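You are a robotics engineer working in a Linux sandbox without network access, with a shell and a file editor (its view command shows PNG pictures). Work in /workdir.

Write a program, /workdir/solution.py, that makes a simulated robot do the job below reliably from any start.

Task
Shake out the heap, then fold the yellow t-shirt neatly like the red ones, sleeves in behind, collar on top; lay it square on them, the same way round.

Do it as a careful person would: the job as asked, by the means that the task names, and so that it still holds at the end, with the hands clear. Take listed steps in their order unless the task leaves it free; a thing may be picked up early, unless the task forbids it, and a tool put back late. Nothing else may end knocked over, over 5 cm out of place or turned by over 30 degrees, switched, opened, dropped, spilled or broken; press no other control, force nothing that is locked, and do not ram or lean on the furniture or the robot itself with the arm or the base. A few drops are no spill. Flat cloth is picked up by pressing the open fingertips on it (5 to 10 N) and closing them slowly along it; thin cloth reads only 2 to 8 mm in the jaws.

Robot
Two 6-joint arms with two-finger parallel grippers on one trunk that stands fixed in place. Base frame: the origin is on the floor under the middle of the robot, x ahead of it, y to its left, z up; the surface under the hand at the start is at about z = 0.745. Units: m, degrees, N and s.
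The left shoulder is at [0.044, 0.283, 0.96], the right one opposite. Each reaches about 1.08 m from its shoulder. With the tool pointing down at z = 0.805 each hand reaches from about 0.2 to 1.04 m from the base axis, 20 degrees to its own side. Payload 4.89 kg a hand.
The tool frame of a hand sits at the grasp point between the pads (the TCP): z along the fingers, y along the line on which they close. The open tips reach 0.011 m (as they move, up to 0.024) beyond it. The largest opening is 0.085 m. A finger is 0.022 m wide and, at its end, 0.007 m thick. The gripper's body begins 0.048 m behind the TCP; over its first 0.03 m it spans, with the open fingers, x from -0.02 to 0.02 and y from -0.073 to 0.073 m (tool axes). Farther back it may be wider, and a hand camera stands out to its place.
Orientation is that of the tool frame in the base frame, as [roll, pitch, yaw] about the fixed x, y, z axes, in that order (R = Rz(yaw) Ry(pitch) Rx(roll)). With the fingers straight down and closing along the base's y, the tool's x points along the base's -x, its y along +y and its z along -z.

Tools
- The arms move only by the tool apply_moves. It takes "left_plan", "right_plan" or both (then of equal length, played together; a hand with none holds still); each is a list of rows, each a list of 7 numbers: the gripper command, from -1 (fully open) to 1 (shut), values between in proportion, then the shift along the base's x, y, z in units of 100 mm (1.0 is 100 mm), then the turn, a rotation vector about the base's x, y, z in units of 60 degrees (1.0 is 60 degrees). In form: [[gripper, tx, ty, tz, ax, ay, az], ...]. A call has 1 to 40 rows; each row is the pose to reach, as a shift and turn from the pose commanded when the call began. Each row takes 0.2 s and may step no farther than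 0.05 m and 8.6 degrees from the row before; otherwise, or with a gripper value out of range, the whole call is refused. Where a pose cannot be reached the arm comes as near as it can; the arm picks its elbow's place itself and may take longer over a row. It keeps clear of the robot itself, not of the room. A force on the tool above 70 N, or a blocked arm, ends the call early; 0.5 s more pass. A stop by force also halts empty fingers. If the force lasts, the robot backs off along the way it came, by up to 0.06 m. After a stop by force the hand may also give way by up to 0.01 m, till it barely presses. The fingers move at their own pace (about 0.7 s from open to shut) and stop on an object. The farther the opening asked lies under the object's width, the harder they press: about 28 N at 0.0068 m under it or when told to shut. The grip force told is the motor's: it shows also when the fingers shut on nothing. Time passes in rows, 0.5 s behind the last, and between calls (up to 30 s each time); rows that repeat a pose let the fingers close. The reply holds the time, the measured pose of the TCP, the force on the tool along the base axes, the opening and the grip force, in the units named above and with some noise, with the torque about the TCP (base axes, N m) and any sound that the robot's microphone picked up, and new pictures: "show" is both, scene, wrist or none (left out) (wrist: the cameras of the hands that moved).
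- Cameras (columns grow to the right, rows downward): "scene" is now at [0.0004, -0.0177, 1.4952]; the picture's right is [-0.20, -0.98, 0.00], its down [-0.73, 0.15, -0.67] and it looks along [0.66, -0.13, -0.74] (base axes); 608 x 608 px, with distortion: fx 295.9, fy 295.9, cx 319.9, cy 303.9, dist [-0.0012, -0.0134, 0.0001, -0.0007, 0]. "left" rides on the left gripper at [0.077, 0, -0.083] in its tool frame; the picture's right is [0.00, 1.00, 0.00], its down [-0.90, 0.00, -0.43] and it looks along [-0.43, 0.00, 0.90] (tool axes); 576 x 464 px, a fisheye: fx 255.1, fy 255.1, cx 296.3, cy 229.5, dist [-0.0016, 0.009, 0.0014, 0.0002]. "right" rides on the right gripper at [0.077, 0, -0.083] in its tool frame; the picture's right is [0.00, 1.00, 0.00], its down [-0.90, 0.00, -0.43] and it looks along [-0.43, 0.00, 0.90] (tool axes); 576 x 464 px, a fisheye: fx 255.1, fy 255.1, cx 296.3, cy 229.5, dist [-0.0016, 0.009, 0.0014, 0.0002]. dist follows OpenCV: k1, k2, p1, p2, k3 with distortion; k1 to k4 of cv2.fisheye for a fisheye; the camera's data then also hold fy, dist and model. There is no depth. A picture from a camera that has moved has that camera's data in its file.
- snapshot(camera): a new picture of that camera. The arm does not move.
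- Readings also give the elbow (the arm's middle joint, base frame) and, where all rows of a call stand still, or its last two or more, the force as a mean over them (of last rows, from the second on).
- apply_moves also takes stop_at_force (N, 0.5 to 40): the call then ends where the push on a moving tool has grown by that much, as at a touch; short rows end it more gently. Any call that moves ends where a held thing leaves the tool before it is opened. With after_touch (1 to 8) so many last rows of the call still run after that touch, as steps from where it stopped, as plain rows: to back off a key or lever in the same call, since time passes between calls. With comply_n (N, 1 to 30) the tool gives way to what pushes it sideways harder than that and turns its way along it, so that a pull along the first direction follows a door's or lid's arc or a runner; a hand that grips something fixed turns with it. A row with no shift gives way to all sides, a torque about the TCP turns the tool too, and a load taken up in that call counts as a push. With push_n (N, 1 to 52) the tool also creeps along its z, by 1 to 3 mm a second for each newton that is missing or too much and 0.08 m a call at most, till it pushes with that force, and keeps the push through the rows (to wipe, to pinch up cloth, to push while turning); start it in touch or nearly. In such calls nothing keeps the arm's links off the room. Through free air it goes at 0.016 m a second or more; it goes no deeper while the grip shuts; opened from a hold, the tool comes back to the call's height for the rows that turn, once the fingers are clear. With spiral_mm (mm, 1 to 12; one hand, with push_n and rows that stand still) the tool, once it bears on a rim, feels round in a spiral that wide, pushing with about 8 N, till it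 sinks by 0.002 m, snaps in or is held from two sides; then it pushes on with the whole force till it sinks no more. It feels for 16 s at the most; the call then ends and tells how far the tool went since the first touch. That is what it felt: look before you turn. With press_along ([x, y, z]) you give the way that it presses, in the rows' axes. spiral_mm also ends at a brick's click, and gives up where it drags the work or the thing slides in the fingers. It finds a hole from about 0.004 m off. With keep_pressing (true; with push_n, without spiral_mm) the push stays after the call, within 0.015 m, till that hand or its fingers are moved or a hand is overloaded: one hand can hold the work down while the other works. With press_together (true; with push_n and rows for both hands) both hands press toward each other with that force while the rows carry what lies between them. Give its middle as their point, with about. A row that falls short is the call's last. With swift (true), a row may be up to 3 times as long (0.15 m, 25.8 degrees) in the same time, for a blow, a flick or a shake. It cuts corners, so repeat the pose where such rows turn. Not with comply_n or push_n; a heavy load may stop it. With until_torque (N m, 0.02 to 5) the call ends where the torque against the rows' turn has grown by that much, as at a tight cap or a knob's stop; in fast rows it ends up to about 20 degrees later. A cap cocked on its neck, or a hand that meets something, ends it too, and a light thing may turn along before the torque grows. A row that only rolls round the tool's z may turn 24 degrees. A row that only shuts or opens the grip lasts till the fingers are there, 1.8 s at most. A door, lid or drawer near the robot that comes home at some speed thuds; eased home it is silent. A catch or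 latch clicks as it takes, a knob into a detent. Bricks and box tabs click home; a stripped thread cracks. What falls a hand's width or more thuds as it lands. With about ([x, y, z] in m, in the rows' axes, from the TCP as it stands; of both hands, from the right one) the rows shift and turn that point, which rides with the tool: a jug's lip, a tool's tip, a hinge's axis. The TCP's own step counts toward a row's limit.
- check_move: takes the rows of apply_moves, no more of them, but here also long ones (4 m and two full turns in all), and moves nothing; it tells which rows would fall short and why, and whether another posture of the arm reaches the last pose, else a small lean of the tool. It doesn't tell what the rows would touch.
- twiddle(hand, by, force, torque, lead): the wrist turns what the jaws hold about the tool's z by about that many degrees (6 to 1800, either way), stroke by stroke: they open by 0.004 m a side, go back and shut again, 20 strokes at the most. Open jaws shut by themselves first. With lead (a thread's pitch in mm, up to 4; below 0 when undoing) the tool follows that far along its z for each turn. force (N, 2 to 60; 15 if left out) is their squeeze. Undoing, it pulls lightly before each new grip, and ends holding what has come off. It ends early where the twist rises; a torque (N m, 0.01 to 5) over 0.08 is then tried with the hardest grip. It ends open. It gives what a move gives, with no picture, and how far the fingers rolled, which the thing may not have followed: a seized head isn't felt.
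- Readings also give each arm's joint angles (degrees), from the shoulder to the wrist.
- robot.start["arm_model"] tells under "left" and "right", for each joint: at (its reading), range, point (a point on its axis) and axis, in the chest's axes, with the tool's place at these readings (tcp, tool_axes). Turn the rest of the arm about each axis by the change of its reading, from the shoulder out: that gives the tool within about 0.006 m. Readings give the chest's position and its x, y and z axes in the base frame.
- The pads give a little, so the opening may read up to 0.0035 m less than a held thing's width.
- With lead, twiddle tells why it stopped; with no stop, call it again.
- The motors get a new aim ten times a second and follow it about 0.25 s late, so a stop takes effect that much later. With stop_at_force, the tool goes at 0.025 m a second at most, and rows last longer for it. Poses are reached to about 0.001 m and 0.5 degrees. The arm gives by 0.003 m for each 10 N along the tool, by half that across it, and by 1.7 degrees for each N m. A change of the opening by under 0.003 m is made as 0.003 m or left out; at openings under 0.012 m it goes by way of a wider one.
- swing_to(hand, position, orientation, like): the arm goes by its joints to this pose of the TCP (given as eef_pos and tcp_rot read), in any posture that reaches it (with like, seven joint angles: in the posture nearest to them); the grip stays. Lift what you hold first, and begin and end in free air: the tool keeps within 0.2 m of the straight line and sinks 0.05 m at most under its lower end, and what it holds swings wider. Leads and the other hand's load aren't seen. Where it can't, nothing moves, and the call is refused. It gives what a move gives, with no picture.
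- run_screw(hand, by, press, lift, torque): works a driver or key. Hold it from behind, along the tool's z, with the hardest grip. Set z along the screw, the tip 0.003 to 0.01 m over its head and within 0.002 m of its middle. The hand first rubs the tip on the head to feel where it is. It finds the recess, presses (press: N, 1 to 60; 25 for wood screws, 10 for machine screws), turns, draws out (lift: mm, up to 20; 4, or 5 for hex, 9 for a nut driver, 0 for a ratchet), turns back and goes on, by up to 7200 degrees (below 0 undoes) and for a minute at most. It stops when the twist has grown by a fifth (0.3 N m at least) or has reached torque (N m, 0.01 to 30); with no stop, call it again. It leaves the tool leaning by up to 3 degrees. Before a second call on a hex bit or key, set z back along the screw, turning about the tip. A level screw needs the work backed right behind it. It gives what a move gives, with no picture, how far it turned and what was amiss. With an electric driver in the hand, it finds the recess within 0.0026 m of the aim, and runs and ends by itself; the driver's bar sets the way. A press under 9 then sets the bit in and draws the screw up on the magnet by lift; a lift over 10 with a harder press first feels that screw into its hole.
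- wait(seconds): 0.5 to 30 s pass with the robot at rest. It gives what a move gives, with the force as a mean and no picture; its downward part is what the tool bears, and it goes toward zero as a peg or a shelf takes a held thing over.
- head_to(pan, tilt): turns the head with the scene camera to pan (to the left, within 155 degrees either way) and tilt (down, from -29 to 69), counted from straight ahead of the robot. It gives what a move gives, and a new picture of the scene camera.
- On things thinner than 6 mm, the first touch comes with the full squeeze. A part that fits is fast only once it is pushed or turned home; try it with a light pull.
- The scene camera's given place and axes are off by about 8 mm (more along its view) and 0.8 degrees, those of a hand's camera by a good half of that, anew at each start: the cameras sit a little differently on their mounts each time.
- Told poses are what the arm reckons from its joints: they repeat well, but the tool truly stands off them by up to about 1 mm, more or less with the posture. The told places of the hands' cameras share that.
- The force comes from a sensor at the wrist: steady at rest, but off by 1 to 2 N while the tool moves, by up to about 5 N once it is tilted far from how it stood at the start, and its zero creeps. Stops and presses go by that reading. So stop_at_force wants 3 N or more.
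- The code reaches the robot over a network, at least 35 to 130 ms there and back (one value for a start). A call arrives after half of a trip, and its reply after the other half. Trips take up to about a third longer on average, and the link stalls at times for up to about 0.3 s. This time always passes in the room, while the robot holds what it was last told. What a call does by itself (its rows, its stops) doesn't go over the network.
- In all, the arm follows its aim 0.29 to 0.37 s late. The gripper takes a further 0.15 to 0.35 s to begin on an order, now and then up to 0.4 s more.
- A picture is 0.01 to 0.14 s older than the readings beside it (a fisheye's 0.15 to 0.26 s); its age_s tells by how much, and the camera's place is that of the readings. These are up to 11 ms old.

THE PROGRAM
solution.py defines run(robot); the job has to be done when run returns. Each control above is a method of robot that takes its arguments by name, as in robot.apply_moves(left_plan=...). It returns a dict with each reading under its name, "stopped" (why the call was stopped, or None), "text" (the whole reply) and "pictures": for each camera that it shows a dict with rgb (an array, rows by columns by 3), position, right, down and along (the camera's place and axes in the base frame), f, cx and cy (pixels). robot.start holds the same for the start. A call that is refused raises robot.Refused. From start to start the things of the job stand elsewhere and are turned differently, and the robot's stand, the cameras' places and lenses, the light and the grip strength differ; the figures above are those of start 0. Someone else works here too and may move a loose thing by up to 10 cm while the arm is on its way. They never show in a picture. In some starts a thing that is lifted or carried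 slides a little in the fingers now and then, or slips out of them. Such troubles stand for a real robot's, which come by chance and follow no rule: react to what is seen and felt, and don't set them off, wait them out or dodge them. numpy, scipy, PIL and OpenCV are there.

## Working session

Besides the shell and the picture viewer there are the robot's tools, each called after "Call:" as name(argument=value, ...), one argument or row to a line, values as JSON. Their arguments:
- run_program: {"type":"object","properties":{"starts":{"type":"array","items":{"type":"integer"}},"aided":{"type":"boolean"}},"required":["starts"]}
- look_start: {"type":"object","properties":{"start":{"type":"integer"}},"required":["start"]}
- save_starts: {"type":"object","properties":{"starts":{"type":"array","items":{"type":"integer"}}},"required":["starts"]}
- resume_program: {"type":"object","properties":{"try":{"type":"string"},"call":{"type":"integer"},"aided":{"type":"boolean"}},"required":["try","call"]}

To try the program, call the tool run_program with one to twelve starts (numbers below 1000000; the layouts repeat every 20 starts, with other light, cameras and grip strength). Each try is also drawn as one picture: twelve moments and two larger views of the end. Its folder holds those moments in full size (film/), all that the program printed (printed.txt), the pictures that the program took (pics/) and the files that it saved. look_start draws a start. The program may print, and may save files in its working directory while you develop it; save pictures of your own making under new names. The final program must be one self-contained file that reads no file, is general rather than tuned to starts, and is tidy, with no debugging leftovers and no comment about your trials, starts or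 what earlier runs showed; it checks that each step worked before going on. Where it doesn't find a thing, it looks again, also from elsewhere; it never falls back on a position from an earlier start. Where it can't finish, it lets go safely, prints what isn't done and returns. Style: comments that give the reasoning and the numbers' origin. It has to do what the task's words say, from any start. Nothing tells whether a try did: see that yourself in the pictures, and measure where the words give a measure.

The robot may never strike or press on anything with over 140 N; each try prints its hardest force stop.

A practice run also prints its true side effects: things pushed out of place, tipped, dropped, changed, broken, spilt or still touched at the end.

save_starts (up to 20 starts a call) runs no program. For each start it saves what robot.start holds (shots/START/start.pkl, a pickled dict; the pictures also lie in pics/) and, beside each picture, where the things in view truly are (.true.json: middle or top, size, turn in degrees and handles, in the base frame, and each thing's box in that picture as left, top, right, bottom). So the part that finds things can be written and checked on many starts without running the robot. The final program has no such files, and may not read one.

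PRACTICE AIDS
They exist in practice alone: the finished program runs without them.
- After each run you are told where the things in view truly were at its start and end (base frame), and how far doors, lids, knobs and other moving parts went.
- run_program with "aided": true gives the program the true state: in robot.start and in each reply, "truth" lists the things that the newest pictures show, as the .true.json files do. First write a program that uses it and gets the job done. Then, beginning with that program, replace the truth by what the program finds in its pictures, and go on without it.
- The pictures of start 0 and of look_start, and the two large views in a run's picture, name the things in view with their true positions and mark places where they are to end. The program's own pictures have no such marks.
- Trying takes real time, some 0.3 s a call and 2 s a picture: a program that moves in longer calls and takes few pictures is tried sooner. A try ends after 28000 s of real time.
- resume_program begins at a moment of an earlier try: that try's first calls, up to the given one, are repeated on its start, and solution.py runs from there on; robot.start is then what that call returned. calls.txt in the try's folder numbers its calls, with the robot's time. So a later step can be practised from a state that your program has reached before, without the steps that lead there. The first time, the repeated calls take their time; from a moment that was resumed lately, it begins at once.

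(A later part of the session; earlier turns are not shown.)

```bash
cd /workdir && cat src/c_kin.py src/d_move.py src/e_pinch.py
```

```text
# --------------------------------------------------------------------------------- arm postures

# Link lengths and the arms' first axes, read off robot.start["arm_model"]; TIP is how far the
# shut fingertips reach beyond the TCP.
UPPER, FORE, OFFSET, WRIST, HAND, TIP = 0.425, 0.392, 0.134, 0.100, 0.242, 0.0235
ARM_BASE = {"left": np.array([0.06, 0.42, 0.96]), "right": np.array([0.06, -0.42, 0.96])}
# Balls that cover an arm: upper arm and elbow, forearm and wrist, gripper, then camera and fingers.
RADII = np.array([0.06] * 7 + [0.05] * 8 + [0.05, 0.045, 0.045, 0.04] + [0.025, 0.03, 0.03, 0.015])
UPPER_ARM, FROM_WRIST, BEFORE_FINGERS = slice(0, 5), slice(14, None), slice(0, -3)
REACH = 1.0                # from those axes, the table can be pinched this far away without strain
TOO_STRAINED = 1.5         # each strain is 1 at a limit that still leaves about a centimetre


def tool(across, lean):
    """Fingers down and closing along `across`, then leaned to point toward `lean` (in degrees)."""
    y, lean = at(unit(across), 0), np.asarray(lean, float)
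    upright = Rot.from_matrix(np.column_stack([np.cross(y, -Z), y, -Z]))
    return Rot.from_rotvec(np.stack([lean[..., 1], -lean[..., 0], 0 * lean[..., 0]], -1), degrees=True) * upright


def ramp(x, easy, limit):
    return np.maximum(0, (x - easy) / (limit - easy))**2


def clear_of(*beyond):
    """The distance from a block, given the distances beyond its faces."""
    d = np.stack(beyond)
    return np.linalg.norm(np.maximum(d, 0), axis=0) + np.minimum(d.max(0), 0)


def posture(hand, tip, turns, table):
    """Strain, covering balls and last joint (degrees) of an arm, elbow up, for each tool orientation."""
    sign, base = (1.0 if hand == "right" else -1.0), ARM_BASE[hand]
    x, y, z = np.moveaxis(turns.as_matrix().reshape(-1, 3, 3), -1, 0)
    tcp = tip - TIP * z
    flange = tcp - HAND * z
    # Upper arm and forearm swing in one upright plane, which passes the flange at OFFSET.
    d = flange - base
    radius = np.hypot(d[:, 0], d[:, 1])
    bearing = np.arctan2(d[:, 1], d[:, 0]) - sign * np.arcsin(np.minimum(OFFSET / radius, 1))
    ahead = np.stack([np.cos(bearing), np.sin(bearing), 0 * bearing], -1)
    normal = np.cross(Z, ahead)
    link = np.cross(z, normal)
    bend = np.linalg.norm(link, axis=-1)          # 0 where the wrist is singular
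    link /= bend[:, None] + 1e-9
    wrist = flange - WRIST * link
    out, rise = ((wrist - base) * ahead).sum(-1), wrist[:, 2] - base[2]
    span = np.hypot(out, rise)
    fold = np.arccos(np.clip((span**2 - UPPER**2 - FORE**2) / (2 * UPPER * FORE), -1, 1))
    pitch = np.arctan2(out, rise) - np.arctan2(FORE * np.sin(fold), UPPER + FORE * np.cos(fold))
    elbow = base + UPPER * (np.sin(pitch)[:, None] * ahead + np.cos(pitch)[:, None] * Z)
    roll = np.degrees(np.arctan2(-(y * link).sum(-1), -(x * link).sum(-1)))

    def line(a, b, n):
        return [a + (b - a) * t for t in np.linspace(0, 1, n)]

    aside = sign * OFFSET * normal
    balls = np.stack(line(base + aside, elbow + aside, 6) + line(elbow, wrist - aside, 7)
                     + line(wrist - aside, wrist + 0.15 * aside, 3)[1:] + line(flange - 0.02 * z, tcp - 0.08 * z, 4)
                     + [tcp + 0.077 * x - 0.083 * z, tcp - 0.05 * z + 0.04 * y, tcp - 0.05 * z - 0.04 * y, tcp], 1)
    u, v = np.moveaxis(table.uv(balls), -1, 0)
    bx, by, bz = np.moveaxis(balls, -1, 0)

    def gap(distances, part=slice(None)):
        return (distances - RADII)[:, part].min(-1)

    own = np.linalg.norm(balls[:, FROM_WRIST, None] - balls[:, None, UPPER_ARM], axis=-1).min((1, 2))
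    strains = [
        ramp(span, 0.775, 0.812), ramp(span, 0.25, 0.17), ramp(radius, 0.23, 0.16), ramp(out, 0.08, 0.0),
        ramp(bend, 0.55, 0.25), ramp(abs(roll), 130, 168), ramp(own, 0.19, 0.145),
        # The robot's own mounting plate and the post of its head.
        ramp(gap(clear_of(bx - 0.135, bz - 0.81), FROM_WRIST), 0.05, 0.018),
        ramp(gap(clear_of(bx, abs(by) - 0.03), FROM_WRIST), 0.08, 0.04),
        # The furniture round the table, measured from its corner in the pictures: the wall shelf
        # behind its left end, the rack in front of its right end, the wall, and the top itself.
        ramp(gap(clear_of(0.46 - u, v + 0.01, 1.04 - bz)), 0.05, 0.01),
        ramp(gap(clear_of(u, 0.91 - v, bz - 1.32)), 0.05, 0.01),
        ramp(gap(0.8 - u), 0.08, 0.02),
        ramp(gap(bz - min(tip[2], PILE_TOP), BEFORE_FINGERS), 0.025, 0.003)]
    posture.terms = dict(zip("span fold axis back wrist roll own plate head shelf rack wall top".split(), strains))  #dbg
    return sum(strains), balls, roll


def crowding(a, b):
    """The strain between each of one arm's postures and each of the other's."""
    gaps = np.linalg.norm(a[:, None, :, None] - b[None, :, None, :], axis=-1) - RADII[:, None] - RADII
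    return ramp(gaps.min((2, 3)), 0.06, 0.015)


class Goal:
    """A place for the fingertips, the line on which they close and their opening (None: as it is).

    The tool leans as told unless that strains the arm; `give` (degrees) says how readily it departs
    from that. With `level` it departs only about the closing line, so that both tips still touch.
    """

    def __init__(self, p, across, width=None, lean=(0, 0), level=False, give=50):
        self.p, self.across, self.width = np.array(p, float), unit(across), width
        self.lean, self.level, self.give = np.asarray(lean, float), level, give

    def dip(self, opening):
        """How far the lowest corner of the leaning fingers lies under the point between their tips."""
        tilts = np.radians([self.lean @ side(self.across), self.lean @ self.across])
        return abs(np.sin(tilts)) @ [0.009, opening / 2 + 0.005]

    def leans(self):
        if self.level:
            return self.lean + np.arange(-40, 41, 5.0)[:, None] * side(self.across)
        rings = [(0, 1), (8, 8), (16, 8), (25, 12), (35, 12), (47, 16), (58, 16), (68, 24)]
        return np.array([self.lean] + [r * heading(2 * np.pi * k / n) for r, n in rings for k in range(n)])


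def best_leans(goals, table, standing, before):
    """Leans for the goals {hand: Goal}, their strain, and the lesser cost of leaning otherwise than
    wished or than `before`. `standing` lists the balls of an arm that holds still."""
    options = {}
    for hand, goal in goals.items():
        leans = goal.leans()
        strain, balls, _ = posture(hand, goal.p, tool(goal.across, leans), table)
        strain += sum(crowding(balls, other)[:, 0] for other in standing)
        cost = 0.4 * (np.linalg.norm(leans - goal.lean, axis=1) / goal.give)**2
        if hand in before:
            cost += 0.2 * (np.linalg.norm(leans - before[hand].lean, axis=1) / 50)**2
        keep = np.argsort(strain + cost)[:30]
        options[hand] = leans[keep], strain[keep], cost[keep], balls[keep]
    if len(options) == 1:
        (hand, (leans, strain, cost, _)), = options.items()
        return {hand: leans[0]}, strain[0], cost[0]
    leans, strain, cost, balls = zip(options["left"], options["right"])
    strain = strain[0][:, None] + strain[1] + crowding(*balls)
    cost = cost[0][:, None] + cost[1]
    i, j = np.unravel_index(np.argmin(strain + cost), strain.shape)
    return {"left": leans[0][i], "right": leans[1][j]}, strain[i, j], cost[i, j]


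# ---------------------------------------------------------------------------------------- moving

SHUT, OPEN = 0.0, 0.085
EMPTY = 0.001              # jaws that are shut on nothing read under this


class Arms:
    """Moves the fingertips through goals, and watches that they get there and keep the cloth."""

    def __init__(self, robot):
        self.robot, self.reply, self.table = robot, robot.start, None
        self.aim = {h: self.measured(h) for h in HANDS}
        self.width = {h: self.reply[h + "_gripper_width"] for h in HANDS}
        self.holding = set()
        self.cast = {name: colour_cast(cam) for name, cam in self.reply["pictures"].items()}

    def picture(self, name, reply=None):
        return dict((reply or self.reply)["pictures"][name], cast=self.cast[name])

    def measured(self, hand):
        return np.array(self.reply[hand + "_eef_pos"]), Rot.from_euler("xyz", self.reply[hand + "_tcp_rot"], degrees=True)

    def now(self, hand):
        """The pose last commanded, as a Goal."""
        tcp, turn = self.aim[hand]
        z = turn.apply(Z)
        lean = unit(z[:2]) * np.degrees(np.arccos(np.clip(-z[2], -1, 1)))
        upright = Rot.from_rotvec([-lean[1], lean[0], 0], degrees=True) * turn
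        return Goal(tcp + TIP * z, upright.apply([0, 1, 0])[:2], None, lean)

    def moved(self, hand, shift, width=None):
        now = self.now(hand)
        return Goal(now.p + shift, now.across, width, now.lean, give=20)

    def lift_force(self, hand):
        return self.reply[hand + "_wrist_force"][2]

    def has_cloth(self, hand):
        return self.reply[hand + "_gripper_width"] > EMPTY

    def send(self, rows, **options):
        """Plays rows {hand: [(TCP, orientation, opening)]}, at most 40 to a call."""
        for first in range(0, len(next(iter(rows.values()))), 40):
            part = {h: rows[h][first:first + 40] for h in rows}
            plans = {h + "_plan": [[float(np.clip(1 - 2 * width / OPEN, -1, 1)), *((tcp - self.aim[h][0]) * 10).tolist(),
                                    *((turn * self.aim[h][1].inv()).as_rotvec(degrees=True) / 60).tolist()]
                                   for tcp, turn, width in part[h]] for h in part}
            try:
                self.reply = self.robot.apply_moves(**plans, **options)
            except self.robot.Refused as refusal:
                raise Setback(f"a move was refused: {refusal}")
            stopped, short = self.reply["stopped"], False
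            for h in part:
                tcp, turn, self.width[h] = part[h][-1]
                reached = self.measured(h)
                off = dist(tcp, reached[0]) > 0.015 or (reached[1] * turn.inv()).magnitude() > 0.1
                self.aim[h] = reached if stopped or off else (tcp, turn)
                short |= off
            dbg_move(self, part, short)  #dbg
            lost = {h for h in self.holding if not self.has_cloth(h)}
            if lost:
                self.holding -= lost
                raise Setback("the cloth slipped out of the fingers")
            if stopped and "as much as was asked" in stopped:       # the touch that was felt for
                return
            if stopped or short:
                raise Setback(stopped or "an arm fell short of its pose")

    def run(self, keys, step=0.045, **options):
        """Goes in straight lines through keys [{hand: Goal}], leaning just as they say."""
        hands = list(keys[0])
        rows, width, before = {h: [] for h in hands}, dict(self.width), {h: self.now(h) for h in hands}
        for key in keys:
            yaw = {h: angle(before[h].across, key[h].across) for h in hands}
            # A row may step 0.05 m and 8.6 degrees.
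            n = int(np.ceil(max(max(1, dist(key[h].p, before[h].p) / step,
                                    (abs(np.degrees(yaw[h])) + dist(key[h].lean, before[h].lean)) / 8) for h in hands)))
            for h in hands:
                a, b = before[h], key[h]
                width[h] = width[h] if b.width is None else b.width
                for t in np.arange(1, n + 1) / n:
                    turn = tool(turned(a.across, t * yaw[h]), a.lean + t * (b.lean - a.lean))
                    rows[h].append((a.p + t * (b.p - a.p) - TIP * turn.apply(Z), turn, width[h]))
            before = key
        self.send(rows, **options)

    def yaw_between(self, hand, a, b):
        """The turn from goal a to goal b, taken the way round that the last joint's range allows."""
        rolls = [posture(hand, g.p, tool(g.across, g.lean), self.table)[2][0] for g in (a, b)]
        yaw = angle(a.across, b.across)
        return yaw + 2 * np.pi * np.round((np.radians(rolls[1] - rolls[0]) - yaw) / (2 * np.pi))

    def standing(self, hands):
        return [posture(h, self.now(h).p, self.aim[h][1], self.table)[1] for h in hands]

    def weigh(self, steps):
        """For steps [{hand: Goal}] on their own: the keys, the worst strain and the mean cost."""
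        keys, strains, costs = [], [], []
        standing = self.standing(self.holding - set(steps[0]))     # an empty hand can make way
        for goals in steps:
            leans, strain, cost = best_leans(goals, self.table, standing, keys[-1] if keys else {})
            keys.append({h: Goal(g.p, g.across, g.width, leans[h]) for h, g in goals.items()})
            strains.append(strain)
            costs.append(strain + cost)
        return keys, max(strains), np.mean(costs)

    def go(self, steps, **options):
        """Goes through the steps, choosing the leans anew every 0.12 m or 50 degrees on the way."""
        hands = list(steps[0])
        standing = self.standing(set(HANDS) - set(hands))
        keys = [{h: self.now(h) for h in hands}]
        worst = 0  #dbg
        for goals in steps:
            before = keys[-1]
            yaw = {h: self.yaw_between(h, before[h], goals[h]) for h in hands}
            n = 1 + int(max(max(dist(goals[h].p, before[h].p) / 0.12, abs(yaw[h]) / 0.9) for h in hands))
            last = best_leans(goals, self.table, standing, {})[0] if n > 1 else None
            between = [{h: Goal(a.p + t * (goals[h].p - a.p), turned(a.across, t * yaw[h]), goals[h].width,
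                                a.lean + t * (last[h] - a.lean)) for h, a in before.items()} for t in np.arange(1, n) / n]
            for part in between + [goals]:
                leans = best_leans(part, self.table, standing, keys[-1])[0]
                worst = max(worst, dbg_strain(self, part, leans, standing))  #dbg
                keys.append({h: Goal(g.p, g.across, g.width, leans[h]) for h, g in part.items()})
        if worst > 0.6: note("   strain", float(worst), len(keys), dbg_terms(self, keys[1:]))  #dbg
        self.run(keys[1:], **options)

    def shift(self, shifts, width=None, **options):
        self.run([{h: self.moved(h, d, width) for h, d in shifts.items()}], **options)

    def rising(self, hands, z):
        """The step, if one is needed, that takes the hands straight up to z."""
        lacking = {h: max(0, z - self.now(h).p[2]) for h in hands}
        return [{h: self.moved(h, lacking[h] * Z) for h in hands}] if max(lacking.values()) > 0.02 else []

    def release(self, hands, opening=0.03):
        """Near the table, leaning fingers rise as they open, or the lower one would dig in."""
        self.holding -= set(hands)
        self.shift({h: self.now(h).dip(opening) * (self.now(h).p[2] < PILE_TOP) * Z for h in hands}, opening)

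    def shake(self, hands, stroke):
        """Two swift strokes to and fro; each turning pose is repeated so that it isn't cut."""
        self.send({h: [(self.aim[h][0] + k * at(stroke, 0), self.aim[h][1], SHUT) for k in (1, 1, 0, 0, 1, 1, 0, 0, 0)]
                   for h in hands}, swift=True)


# -------------------------------------------------------------------------------------- pinching

HOVER = 0.075              # from this height a hand's camera shows the cloth between the fingers
PRESS = 6.0                # within the 5 to 10 N that the task names for taking up flat cloth


class Grasp:
    """A pinch: the fingertips, `opening` apart along `across`, pressed on a surface at height z.

    The hand's own close view corrects its place, so that the cloth's `edges`, each given as (way
    out, distance), lie that far from it. A `tip` (way out, distance, depth) is an end of the cloth.
    """

    def __init__(self, p, across, opening, edges=(), tip=None, z=TOP, lean=(0, 0)):
        self.p, self.across, self.opening = np.array(p, float), unit(across), opening
        self.edges, self.tip, self.z, self.lean = edges, tip, z, np.asarray(lean, float)

    def turned(self, a):
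        return Grasp(self.p, turned(self.across, a), self.opening, self.edges, self.tip, self.z, self.lean)

    def goal(self, height):
        return Goal(at(self.p, self.z + height), self.across, self.opening, self.lean, level=True, give=35)

    def touching(self, height):
        """The goal at which the lowest corner of the leaning fingers is that high over the surface."""
        return Goal(at(self.p, self.z + self.goal(0).dip(self.opening) + height), self.across, None, self.lean)

    def aim(self, cam):
        was = self.p.copy(); dbg_aim(cam, was, self.z)  #dbg
        if self.tip:
            out, inset, depth = self.tip
            view = View(cam, self.p + inset * out, 0.05, 0.001, self.z + 0.004, out)
            end = view.xy[largest(closed(opened(view.yellow, 2), 3))]
            if not len(end) or view.frame.xy(end)[:, 1].max() > 0.045:
                raise Setback("the cloth is not where it was")
            self.p = end_of(end, out, depth) - inset * out
        for n, (out, inset) in enumerate(self.edges):
            # Each edge is sought 0.015 m farther off those that are still to be found.
            beyond = find_edge(cam, self.p + inset * out - 0.015 * sum(later for later, _ in self.edges[n + 1:]), out, 0.04, self.z)[0]
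            if beyond is None:
                raise Setback("the cloth is not where it was")
            self.p = self.p + beyond * out
        dbg_aim(cam, was, self.z, [self.p], again=True); note("  aim", self.p - was)  #dbg


class Hands(Arms):
    """Takes up cloth with one hand or both."""

    def choose(self, options, then=lambda grasps: [], skews=(0, 45, -45)):
        """Of options [{hand: Grasp}], each either way round, the grasps with which the pinch and
        the steps then(grasps) come easiest, and their worst strain.

        A hand leans only about its closing line. So where the left one is strained, it tries
        closing at 45 degrees to the line wished, which lets it lean, and reach, another way.
        """
        rated = []
        for skew in np.radians(skews):
            for option in options:
                for turns in itertools.product((0, np.pi), repeat=len(option)):
                    grasps = {h: g.turned(a + skew * (h == "left")) for (h, g), a in zip(option.items(), turns)}
                    keys, strain, cost = self.weigh([{h: g.goal(z) for h, g in grasps.items()} for z in (HOVER, 0)] + then(grasps))
                    turning = sum(abs(self.yaw_between(h, self.now(h), keys[0][h])) for h in grasps)
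                    rated.append((strain + cost + 0.03 * turning + abs(skew), grasps, strain))
                    rated[-1][1][next(iter(grasps))].keys = keys, skew  #dbg
            _, grasps, strain = min(rated, key=lambda rating: rating[0])
            if strain < 1 and not skew:
                break
        dbg_choice(self, min(rated, key=lambda rating: rating[0]))  #dbg
        return grasps, strain

    def pinch(self, grasps, press=PRESS, shove=None, least=0.0018):
        """Presses the open fingertips on the cloth, slides them by `shove` if given, and shuts them.

        Jaws that then read under `least` (two layers read 0.002 m) have too little to lift it by.
        """
        (key,), strain, _ = self.weigh([{h: g.goal(0) for h, g in grasps.items()}])
        if strain > TOO_STRAINED:
            raise Setback("the cloth lies out of reach")
        above = {h: Goal(g.p + HOVER * Z, g.across, g.width, g.lean, give=20) for h, g in key.items()}
        self.go(self.rising(grasps, TOP + HOVER) + [above], show="wrist")
        free = {h: self.lift_force(h) for h in grasps}
        for h, g in grasps.items():
            g.lean = key[h].lean
            g.aim(self.picture(h))
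        self.run([{h: g.touching(0.03) for h, g in grasps.items()}])
        self.run([{h: g.touching(z) for h, g in grasps.items()} for z in (0.008, 0)], stop_at_force=press + 2)
        for _ in range(6):
            lacking = {h: press - (self.lift_force(h) - free[h]) for h in grasps}
            if max(map(abs, lacking.values())) < 2.5:
                break
            # The arm gives by 0.003 m for each 10 N, and the cloth a little more.
            self.shift({h: -Z * np.clip(0.0004 * force, -0.005, 0.003) for h, force in lacking.items()})
        if shove is not None:
            self.shift({h: shove for h in grasps}, step=0.008)
        self.shift({h: 0 * Z for h in grasps}, SHUT)
        self.holding |= {h for h in grasps if self.has_cloth(h)}
        if min(self.reply[h + "_gripper_width"] for h in grasps) < least:
            raise Setback("a pinch caught too little cloth")

    def lay_down(self, sweeps, opening):
        """Lets go, strokes the cloth that the pinches had gathered out flat again, and slopes away,
        since a finger that rose at once could lift the edge with it."""
        with contextlib.suppress(Setback):         # the cloth is down, and the next look judges it
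            self.release(sweeps, opening)
            self.go([{h: self.moved(h, sweep + t * (0.025 * unit(sweep) + 0.015 * Z)) for h, sweep in sweeps.items()} for t in (0, 1)])

    def tauten(self, most):
        """Parts the hands till the cloth between them pulls, eases it by 0.014 m, and gives their gap."""
        line = self.now("right").p - self.now("left").p
        out = unit(line) * (most - np.linalg.norm(line)) / 2
        self.shift({"left": -out, "right": out}, stop_at_force=3.5)
        if self.reply["stopped"]:
            self.shift({"left": 0.007 * unit(line), "right": -0.007 * unit(line)})
        return dist(self.now("right").p, self.now("left").p)


def abreast(middle, line, gap, z, across):
    """Goals for both hands, `gap` apart on a line that runs from the left to the right one."""
    return {h: Goal(at(middle + k * line * gap / 2, z), across[h]) for h, k in zip(HANDS, (-1, 1))}


def either_hand(grasps):
    return [dict(zip(HANDS, grasps)), dict(zip(HANDS, grasps[::-1]))]


def corner_grasps(axes, outline, end, opening, inset, z):
    """Grasps at both corners of the collar end (1) or the other end (-1) of a folded shirt."""
    grasps, out = [], end * axes.up
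    for k in (1, -1):
        x, y = (axes.xy(outline) * [k, end]).T
        corner_x = np.median(x[(x > 0.05) & (y > y.max() - 0.09) & (y < y.max() - 0.05)]) - 0.018
        corner_y = y[abs(x - corner_x) < 0.006].max() - inset
        grasps.append(Grasp(axes.at(k * corner_x, end * corner_y), out, opening, [(k * axes.left, 0.018), (out, inset)], z=z))
    return grasps
```

```bash
cd /workdir && cat sizes.py && python3 sizes.py 044 | head -50; ls runs | tail -60 | tr '\n' ' '
```

```text
import sys,glob,re,ast,numpy as np,pickle
from lib import ARM_BASE,REACH
rows=[]
for r in sys.argv[1:]:
  for d in sorted(glob.glob(f'runs/{r}_start*')):
    T=open(d+'/log.txt').read()
    for part in T.split('STEP fold_left_side')[1:]:
        if 'STEP pat_flat' not in part: continue
        part=part.split('STEP shake_out')[0]; L=part.split('\n')
        pk=[[ast.literal_eval(x) for x in re.findall(r'\[[^\]]*\]',l)]+[float(l.split(']')[1].split()[0]),float(l.split('fill ')[1].split()[0])] for l in L if l.startswith('packet')]
        st=[l for l in L if l.startswith('strip')][-1]; w=ast.literal_eval(re.findall(r'\[[^\]]*\]',st)[3])
        land=[l for l in L if l.startswith('  landing')][-1][10:]; off=[l for l in L if l.startswith('  off')][-1][6:]
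        po=ast.literal_eval(re.findall(r'\[[^\]]*\]',[l for l in L if l.startswith('pile')][-1])[0])
        rows.append((round(np.linalg.norm(po-ARM_BASE['left'][:2])-REACH,2),int(d.split('start')[1])%20,d[5:],'hem',w[1],'sh',w[-1],pk[0][1],'->',pk[-1][1],'fill',pk[-1][4],'turn',round(pk[-1][3]),'tows',part.count('  tow '),land,'off',off))
for r in sorted(rows): print(*r)
-0.27 10 044_start1010 hem 0.202 sh 0.176 [0.195, 0.231] -> [0.202, 0.234] fill 0.958 turn -5 tows 0 [0.0, 0.0] 0.0 slant 0.0 off 0.026 [-0.016, -0.001]
-0.02 5 044_start1005 hem 0.194 sh 0.18 [0.188, 0.226] -> [0.207, 0.234] fill 0.951 turn 6 tows 0 [0.0, 0.0] 0.0 slant 0.0 off 0.014 [-0.002, 0.001]
-0.02 7 044_start1007 hem 0.212 sh 0.186 [0.208, 0.237] -> [0.207, 0.236] fill 0.992 turn -2 tows 0 [0.0, 0.0] -0.0 slant 0.0 off 0.005 [-0.001, -0.0]
0.01 8 044_start1008 hem 0.192 sh 0.184 [0.201, 0.238] -> [0.21, 0.237] fill 0.954 turn 0 tows 0 [0.0, 0.0] 0.0 slant 0.0 off 0.01 [0.005, 0.005]
0.04 0 044_start1000 hem 0.204 sh 0.188 [0.213, 0.238] -> [0.22, 0.241] fill 0.965 turn -1 tows 0 [0.0, 0.0] -0.0 slant 10.0 off 0.01 [-0.001, 0.0]
0.04 11 044_start1011 hem 0.202 sh 0.192 [0.207, 0.233] -> [0.215, 0.233] fill 0.963 turn -1 tows 0 [0.0, 0.0] -0.0 slant 10.0 off 0.012 [0.005, 0.005]
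0.07 1 044_start1001 hem 0.205 sh 0.182 [0.202, 0.239] -> [0.22, 0.231] fill 0.935 turn 1 tows 0 [0.0, 0.0] 0.0 slant 30.0 off 0.014 [0.005, -0.001]
0.08 4 044_start1004 hem 0.21 sh 0.194 [0.211, 0.245] -> [0.222, 0.238] fill 0.972 turn 4 tows 0 [0.0, 0.0] -0.0 slant 30.0 off 0.02 [0.007, -0.0]
0.08 6 044_start1006 hem 0.19 sh 0.176 [0.193, 0.23] -> [0.199, 0.233] fill 0.953 turn 0 tows 0 [0.0, 0.0] 0.0 slant 10.0 off 0.006 [0.003, 0.001]
0.13 2 044_start1002 hem 0.212 sh 0.182 [0.212, 0.235] -> [0.226, 0.23] fill 0.944 turn 1 tows 1 [0.039, -0.01] -0.0 slant 30.0 off 0.023 [0.01, -0.007]
0.15 3 044_start1003 hem 0.198 sh 0.176 [0.198, 0.236] -> [0.202, 0.241] fill 0.967 turn -3 tows 0 [0.007, 0.007] -4.0 slant 10.0 off 0.015 [0.001, 0.003]
0.42 9 044_start1009 hem 0.221 sh 0.187 [0.225, 0.231] -> [0.242, 0.218] fill 0.943 turn 3 tows 1 [0.285, -0.001] -0.0 slant 10.0 off 0.024 [-0.0, 0.003]
0.43 9 044_start1009 hem 0.212 sh 0.179 [0.215, 0.233] -> [0.236, 0.224] fill 0.94 turn 0 tows 1 [0.3, 0.002] 0.0 slant 10.0 off 0.018 [-0.002, 0.001]
031_start38 031_start49 031_start69 032_start109 032_start40 032_start43 032_start46 032_start47 032_start50 032_start51 032_start52 032_start53 032_start76 032_start78 032_start89 033_start116 033_start129 033_start149 033_start169 033_start189 033_start54 033_start59 033_start60 033_start65 033_start95 033_start96 033_start98 034_start115 034_start136 034_start209 034_start57 034_start61 034_start62 034_start63 034_start64 034_start68 034_start74 034_start79 034_start80 035_start79 036_start79 037_start79 038_start79 039_start79 040_start79 041_start61 042_start61 043_start61 044_start1000 044_start1001 044_start1002 044_start1003 044_start1004 044_start1005 044_start1006 044_start1007 044_start1008 044_start1009 044_start1010 044_start1011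 
```

```bash
cd /workdir && python3 sizes.py 031 032 033 034 | cut -c1-170; cat fin.py; ls runs/044_start1009; cat runs/044_start1009/printed.txt | tail -20
```

```text
-0.27 10 032_start50 hem 0.198 sh 0.182 [0.198, 0.238] -> [0.219, 0.237] fill 0.942 turn -4 tows 0 [0.0, 0.0] -0.0 slant 0.0 off 0.026 [-0.012, -0.002]
-0.02 5 033_start65 hem 0.208 sh 0.178 [0.206, 0.23] -> [0.201, 0.242] fill 0.989 turn -1 tows 0 [0.0, 0.0] 0.0 slant 0.0 off 0.013 [-0.001, 0.004]
-0.02 7 032_start47 hem 0.196 sh 0.19 [0.203, 0.232] -> [0.215, 0.234] fill 0.959 turn 7 tows 0 [0.0, 0.0] 0.0 slant 0.0 off 0.019 [0.001, 0.001]
-0.02 14 034_start74 hem 0.21 sh 0.183 [0.207, 0.233] -> [0.225, 0.24] fill 0.952 turn 1 tows 0 [0.0, 0.0] -0.0 slant 0.0 off 0.013 [-0.002, 0.007]
0.01 8 034_start68 hem 0.216 sh 0.2 [0.219, 0.24] -> [0.226, 0.237] fill 0.955 turn 2 tows 0 [0.0, 0.0] -0.0 slant 0.0 off 0.014 [0.002, 0.001]
0.02 13 032_start53 hem 0.202 sh 0.185 [0.203, 0.243] -> [0.2, 0.243] fill 0.998 turn -1 tows 0 [0.0, 0.0] -0.0 slant 10.0 off 0.011 [-0.001, 0.004]
0.04 0 032_start40 hem 0.204 sh 0.184 [0.203, 0.23] -> [0.212, 0.234] fill 0.961 turn 1 tows 0 [0.0, 0.0] -0.0 slant 10.0 off 0.006 [-0.001, 0.001]
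0.04 0 034_start80 hem 0.207 sh 0.187 [0.206, 0.225] -> [0.209, 0.24] fill 0.965 turn 1 tows 0 [0.0, 0.0] 0.0 slant 10.0 off 0.012 [-0.002, 0.005]
0.04 11 032_start51 hem 0.202 sh 0.182 [0.2, 0.234] -> [0.206, 0.233] fill 0.964 turn 0 tows 0 [0.0, 0.0] 0.0 slant 10.0 off 0.004 [0.003, 0.0]
0.08 6 032_start46 hem 0.209 sh 0.187 [0.21, 0.24] -> [0.207, 0.246] fill 0.968 turn 2 tows 0 [0.0, 0.0] -0.0 slant 10.0 off 0.014 [0.002, 0.004]
0.09 12 032_start52 hem 0.208 sh 0.184 [0.206, 0.233] -> [0.214, 0.238] fill 0.952 turn 2 tows 0 [0.0, 0.0] -0.0 slant 30.0 off 0.015 [0.006, -0.004]
0.11 19 034_start79 hem 0.198 sh 0.172 [0.194, 0.223] -> [0.22, 0.233] fill 0.893 turn 10 tows 0 [0.0, 0.0] -0.0 slant 20.0 off 0.025 [0.007, 0.007]
0.13 2 034_start62 hem 0.21 sh 0.19 [0.208, 0.24] -> [0.229, 0.241] fill 0.942 turn -1 tows 1 [0.048, -0.012] 0.0 slant 30.0 off 0.017 [0.003, -0.003]
0.15 3 032_start43 hem 0.2 sh 0.178 [0.2, 0.23] -> [0.193, 0.236] fill 0.979 turn -1 tows 0 [0.007, 0.007] -4.0 slant 20.0 off 0.016 [-0.011, 0.003]
0.15 3 034_start63 hem 0.186 sh 0.18 [0.198, 0.232] -> [0.199, 0.239] fill 0.987 turn 2 tows 0 [0.007, 0.007] -4.0 slant 20.0 off 0.015 [0.002, 0.004]
0.18 18 032_start78 hem 0.204 sh 0.182 [0.2, 0.228] -> [0.204, 0.237] fill 0.968 turn 2 tows 0 [0.013, 0.013] -8.0 slant 30.0 off 0.01 [0.005, -0.002]
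0.19 16 034_start136 hem 0.2 sh 0.19 [0.208, 0.231] -> [0.226, 0.231] fill 0.953 turn 0 tows 2 [0.068, 0.016] -0.0 slant 10.0 off 0.014 [0.005, 0.001]
0.19 18 033_start98 hem 0.212 sh 0.188 [0.218, 0.237] -> [0.222, 0.243] fill 0.949 turn 0 tows 0 [0.007, 0.007] -4.0 slant 30.0 off 0.017 [0.01, 0.001]
0.2 17 034_start57 hem 0.19 sh 0.176 [0.19, 0.226] -> [0.217, 0.228] fill 0.94 turn -1 tows 1 [0.019, -0.005] 0.0 slant 30.0 off 0.014 [0.006, -0.003]
0.21 15 034_start115 hem 0.192 sh 0.192 [0.205, 0.223] -> [0.218, 0.229] fill 0.941 turn 3 tows 2 [0.097, -0.025] 0.0 slant 30.0 off 0.015 [-0.001, -0.001]
0.42 9 032_start109 hem 0.195 sh 0.157 [0.193, 0.228] -> [0.199, 0.225] fill 0.894 turn 0 tows 1 [0.3, -0.002] -0.0 slant 10.0 off 0.007 [0.004, 0.003]
0.42 9 033_start189 hem 0.219 sh 0.187 [0.216, 0.227] -> [0.228, 0.22] fill 0.932 turn 1 tows 1 [0.3, -0.001] 0.0 slant 10.0 off 0.014 [-0.001, -0.001]
0.43 9 033_start129 hem 0.205 sh 0.193 [0.21, 0.234] -> [0.227, 0.228] fill 0.936 turn 1 tows 1 [0.3, -0.0] 0.0 slant 10.0 off 0.012 [-0.001, 0.001]
0.43 9 033_start149 hem 0.197 sh 0.178 [0.197, 0.236] -> [0.221, 0.226] fill 0.943 turn -1 tows 1 [0.3, -0.003] -0.0 slant 0.0 off 0.011 [0.001, 0.001]
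0.43 9 034_start209 hem 0.235 sh 0.195 [0.233, 0.236] -> [0.234, 0.233] fill 0.966 turn 0 tows 1 [0.285, -0.0] -0.0 slant 10.0 off 0.019 [-0.006, 0.001]
import sys,glob,re,ast,numpy as np
for r in sys.argv[1:]:
  for d in sorted(glob.glob(f'runs/{r}_start*')):
    L=open(d+'/log.txt').read().split('\n')
    tr=[l for l in L if l.startswith('TRUTH final')]; tk=[l for l in L if l.startswith('tracked')]; pk=[l for l in L if l.startswith('packet')]; off=[l for l in L if l.startswith('  off')]
    if not tr or not tk or not off: continue
    o,up=[np.array(ast.literal_eval(x)) for x in re.findall(r'\[[^\]]*\]',tk[-1])]
    red=re.findall(r'RED (\[[^\]]*\])',' '.join(L)); ot=np.array(ast.literal_eval(red[-1]))
    left=np.array([-up[1],up[0]]); box=np.array(ast.literal_eval(tr[-1].split('box ')[1])); neck=np.array(ast.literal_eval(re.findall(r'\]\] (\[[^\]]*\]) box',tr[-1])[0]))
    xy=lambda p:np.c_[(p[...,:2]-ot)@left,(p[...,:2]-ot)@up]
    q=xy(box); print(d[5:],'err',(o-ot).round(3),'x',q[:,0].min().round(3),q[:,0].max().round(3),'y',q[:,1].min().round(3),q[:,1].max().round(3),'neck',xy(neck[None])[0].round(3),tr[-1].split()[5],'|',' '.join(pk[-1].split()[3:10]),off[-1][2:])
calls.txt
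d01_pile.png
d02_pile.png
d03_shake_out.png
d04_aim.png
d05_left.png
d06_aim.png
d07_left.png
d08_shake_out.png
d09_lay_flat.png
d10_aim.png
d11_aim.png
d12_lay_flat.png
d13_fold_left_side.png
d14_fold_left_side.png
d15_aim.png
d16_aim.png
d17_fold_left_side.png
d18_fold_right_side.png
d19_aim.png
d20_fold_right_side.png
d21_aim.png
d22_fold_right_side.png
d23_fold_in_half.png
d24_aim.png
d25_aim.png
d26_hem.png
d27_hem.png
d28_carry.png
d29_pile.png
d30_aim.png
d31_aim.png
d32_hang.png
d33_drape.png
d34_stack.png
d35_square_up.png
d36_aim.png
d37_stack.png
d38_stack.png
d39_shake_out.png
d40_aim.png
d41_left.png
d42_aim.png
d43_left.png
d44_aim.png
d45_shake_out.png
d46_aim.png
d47_left.png
d48_aim.png
d49_left.png
d50_aim.png
d51_shake_out.png
d52_lay_flat.png
d53_aim.png
d54_aim.png
d55_lay_flat.png
d56_fold_left_side.png
d57_fold_left_side.png
d58_aim.png
d59_aim.png
d60_fold_left_side.png
d61_fold_right_side.png
d62_aim.png
d63_fold_right_side.png
d64_aim.png
d65_fold_right_side.png
d66_fold_in_half.png
d67_aim.png
d68_fold_in_half.png
d69_aim.png
d70_aim.png
d71_hem.png
d72_hem.png
d73_carry.png
d74_pile.png
d75_aim.png
d76_aim.png
d77_hang.png
d78_drape.png
d79_stack.png
d80_square_up.png
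d81_aim.png
d82_stack.png
film
film.png
log.txt
pics
printed.txt
solution.py
state_00000.0_survey.pkl
state_00015.8_shake_out.pkl
state_00085.5_lay_flat.pkl
state_00120.9_fold_left_side.pkl
state_00157.2_fold_right_side.pkl
state_00197.4_fold_in_half.pkl
state_00223.2_carry.pkl
state_00255.1_square_up.pkl
state_00287.4_pat_flat.pkl
state_00320.8_shake_out.pkl
state_00487.9_lay_flat.pkl
state_00527.1_fold_left_side.pkl
state_00561.7_fold_right_side.pkl
state_00601.0_fold_in_half.pkl
state_00645.4_carry.pkl
state_00679.7_square_up.pkl
state_00713.9_pat_flat.pkl
Setback in pat_flat: the shirt is not folded neatly
cut short
```

```bash
cd /workdir && python3 fin.py 031 032 033 034 2>&1 | cut -c1-210; grep -h "^pile" runs/044_*/log.txt | awk '{print $6,$7}' | sort | uniq -c | sort -rn | head -12; grep -m2 "TRUTH" runs/033_start189/log.txt | cut -c1-600
```

```text
031_start21 err [0.005 0.   ] x -0.118 0.101 y -0.11 0.13 neck [0.002 0.098] 0.823 | -1.26 [0.241, 0.239] out 0.014 fill 0.929 off 0.018 [-0.001, 0.001]
031_start22 err [-0.001  0.009] x -0.094 0.131 y -0.114 0.121 neck [0.026 0.097] 0.822 | 0.193 [0.224, 0.233] out 0.006 fill 0.975 off 0.017 [0.007, -0.0]
031_start24 err [0.    0.005] x -0.096 0.111 y -0.111 0.116 neck [0.037 0.108] 0.824 | 3.186 [0.222, 0.234] out 0.007 fill 0.932 off 0.024 [0.008, 0.003]
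031_start28 err [-0.004 -0.003] x -0.111 0.101 y -0.118 0.12 neck [0.016 0.104] 0.826 | -1.88 [0.228, 0.233] out 0.005 fill 0.944 off 0.016 [0.001, -0.001]
031_start29 err [-0.005  0.003] x -0.081 0.127 y -0.117 0.112 neck [-0.006  0.09 ] 0.827 | -4.062 [0.215, 0.226] out 0.008 fill 0.927 off 0.021 [0.011, -0.002]
031_start35 err [-0.005  0.   ] x -0.103 0.126 y -0.118 0.108 neck [-0.001  0.092] 0.824 | 0.612 [0.231, 0.229] out 0.004 fill 0.954 off 0.021 [0.007, -0.002]
031_start36 err [-0.002  0.003] x -0.109 0.122 y -0.114 0.113 neck [0.014 0.103] 0.824 | -0.275 [0.227, 0.23] out 0.005 fill 0.961 off 0.013 [0.006, -0.003]
031_start37 err [-0.003  0.   ] x -0.099 0.126 y -0.116 0.109 neck [0.042 0.098] 0.822 | 6.115 [0.213, 0.233] out 0.006 fill 0.979 off 0.028 [0.013, -0.001]
031_start38 err [-0.001 -0.001] x -0.101 0.137 y -0.117 0.11 neck [0.008 0.117] 0.822 | 1.369 [0.236, 0.236] out 0.008 fill 0.936 off 0.031 [0.014, -0.001]
031_start69 err [-0.002  0.001] x -0.105 0.116 y -0.103 0.1 neck [-0.02   0.095] 0.836 | 3.876 [0.232, 0.223] out 0.004 fill 0.919 off 0.022 [-0.002, 0.006]
032_start109 err [-0.004  0.002] x -0.089 0.107 y -0.115 0.117 neck [-0.024  0.091] 0.822 | -0.202 [0.199, 0.225] out 0.004 fill 0.894 off 0.007 [0.004, 0.003]
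032_start40 err [-0.003  0.   ] x -0.115 0.097 y -0.114 0.128 neck [0.004 0.103] 0.822 | 1.082 [0.212, 0.234] out 0.007 fill 0.961 off 0.006 [-0.001, 0.001]
032_start43 err [-0.002 -0.001] x -0.115 0.084 y -0.114 0.133 neck [-0.007  0.092] 0.816 | -0.615 [0.193, 0.236] out 0.005 fill 0.979 off 0.016 [-0.011, 0.003]
032_start46 err [0.002 0.002] x -0.095 0.096 y -0.115 0.132 neck [0.012 0.099] 0.819 | 2.22 [0.207, 0.246] out 0.006 fill 0.968 off 0.014 [0.002, 0.004]
032_start47 err [-0.001 -0.003] x -0.101 0.123 y -0.124 0.131 neck [0.023 0.092] 0.82 | 6.773 [0.215, 0.234] out 0.005 fill 0.959 off 0.019 [0.001, 0.001]
032_start50 err [ 0.004 -0.001] x -0.128 0.099 y -0.12 0.133 neck [-0.021  0.097] 0.818 | -3.867 [0.219, 0.237] out 0.007 fill 0.942 off 0.026 [-0.012, -0.002]
032_start51 err [-0.004 -0.002] x -0.102 0.105 y -0.115 0.115 neck [0.005 0.105] 0.819 | 0.227 [0.206, 0.233] out 0.004 fill 0.964 off 0.004 [0.003, 0.0]
032_start52 err [-0.002 -0.001] x -0.102 0.094 y -0.116 0.124 neck [-0.008  0.104] 0.82 | 2.184 [0.214, 0.238] out 0.003 fill 0.952 off 0.015 [0.006, -0.004]
032_start53 err [-0.002 -0.002] x -0.105 0.093 y -0.116 0.125 neck [-0.003  0.104] 0.818 | -0.783 [0.2, 0.243] out 0.002 fill 0.998 off 0.011 [-0.001, 0.004]
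032_start78 err [0.001 0.003] x -0.098 0.117 y -0.118 0.124 neck [0.005 0.096] 0.82 | 1.765 [0.204, 0.237] out 0.006 fill 0.968 off 0.01 [0.005, -0.002]
033_start129 err [-0.009  0.012] x -0.092 0.127 y -0.109 0.103 neck [0.007 0.108] 0.82 | 1.156 [0.227, 0.228] out 0.005 fill 0.936 off 0.012 [-0.001, 0.001]
033_start149 err [-0.002 -0.001] x -0.114 0.119 y -0.114 0.115 neck [-0.006  0.101] 0.818 | -1.048 [0.221, 0.226] out 0.004 fill 0.943 off 0.011 [0.001, 0.001]
033_start189 err [-0.005  0.009] x -0.106 0.132 y -0.108 0.099 neck [-0.002  0.105] 0.82 | 1.264 [0.228, 0.22] out 0.005 fill 0.932 off 0.014 [-0.001, -0.001]
033_start65 err [-0.005 -0.006] x -0.112 0.091 y -0.12 0.126 neck [0.006 0.089] 0.82 | -0.778 [0.201, 0.242] out 0.005 fill 0.989 off 0.013 [-0.001, 0.004]
033_start98 err [0.003 0.002] x -0.095 0.115 y -0.112 0.123 neck [0.01  0.101] 0.827 | 0.422 [0.222, 0.243] out 0.006 fill 0.949 off 0.017 [0.01, 0.001]
034_start115 err [-0.009  0.001] x -0.102 0.102 y -0.121 0.106 neck [0.006 0.09 ] 0.835 | 3.275 [0.218, 0.229] out 0.013 fill 0.941 off 0.015 [-0.001, -0.001]
034_start209 err [-0.01   0.011] x -0.104 0.125 y -0.111 0.112 neck [0.002 0.113] 0.821 | 0.292 [0.234, 0.233] out 0.005 fill 0.966 off 0.019 [-0.006, 0.001]
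034_start57 err [-0.007 -0.002] x -0.101 0.098 y -0.122 0.11 neck [0.002 0.092] 0.823 | -0.818 [0.217, 0.228] out 0.012 fill 0.94 off 0.014 [0.006, -0.003]
034_start62 err [-0.003 -0.001] x -0.101 0.113 y -0.119 0.11 neck [0.005 0.088] 0.82 | -1.496 [0.229, 0.241] out 0.011 fill 0.942 off 0.017 [0.003, -0.003]
034_start80 err [ 0.005 -0.001] x -0.107 0.093 y -0.111 0.133 neck [0.016 0.1  ] 0.818 | 0.611 [0.209, 0.24] out 0.01 fill 0.965 off 0.012 [-0.002, 0.005]
      5 [0.207, 0.228]
      3 [0.205, 0.226]
      2 [0.21, 0.235]
      2 [0.209, 0.231]
      2 [0.207, 0.229]
      2 [0.206, 0.228]
      2 [0.204, 0.227]
      1 [0.212, 0.236]
      1 [0.211, 0.231]
      1 [0.21, 0.23]
      1 [0.209, 0.23]
      1 [0.208, 0.232]
TRUTH shake_out open 0.18 top 0.837 [[0.77, -0.282, 0.746], [0.799, -0.345, 0.746], [0.729, -0.441, 0.749], [0.729, -0.358, 0.746]] [0.735, -0.347, 0.804] box [[0.686, -0.285, 0.765], [0.742, -0.465, 0.75], [0.881, -0.401, 0.755], [0.757, -0.244, 0.789]]
TRUTH left open 0.2 top 1.045 [[0.671, -0.37, 0.747], [0.705, -0.489, 0.758], [0.703, -0.611, 1.022], [0.724, -0.298, 0.763]] [0.672, -0.544, 0.799] box [[0.654, -0.587, 0.837], [0.712, -0.621, 1.018], [0.787, -0.366, 0.756], [0.717, -0.298, 0.759]]
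```

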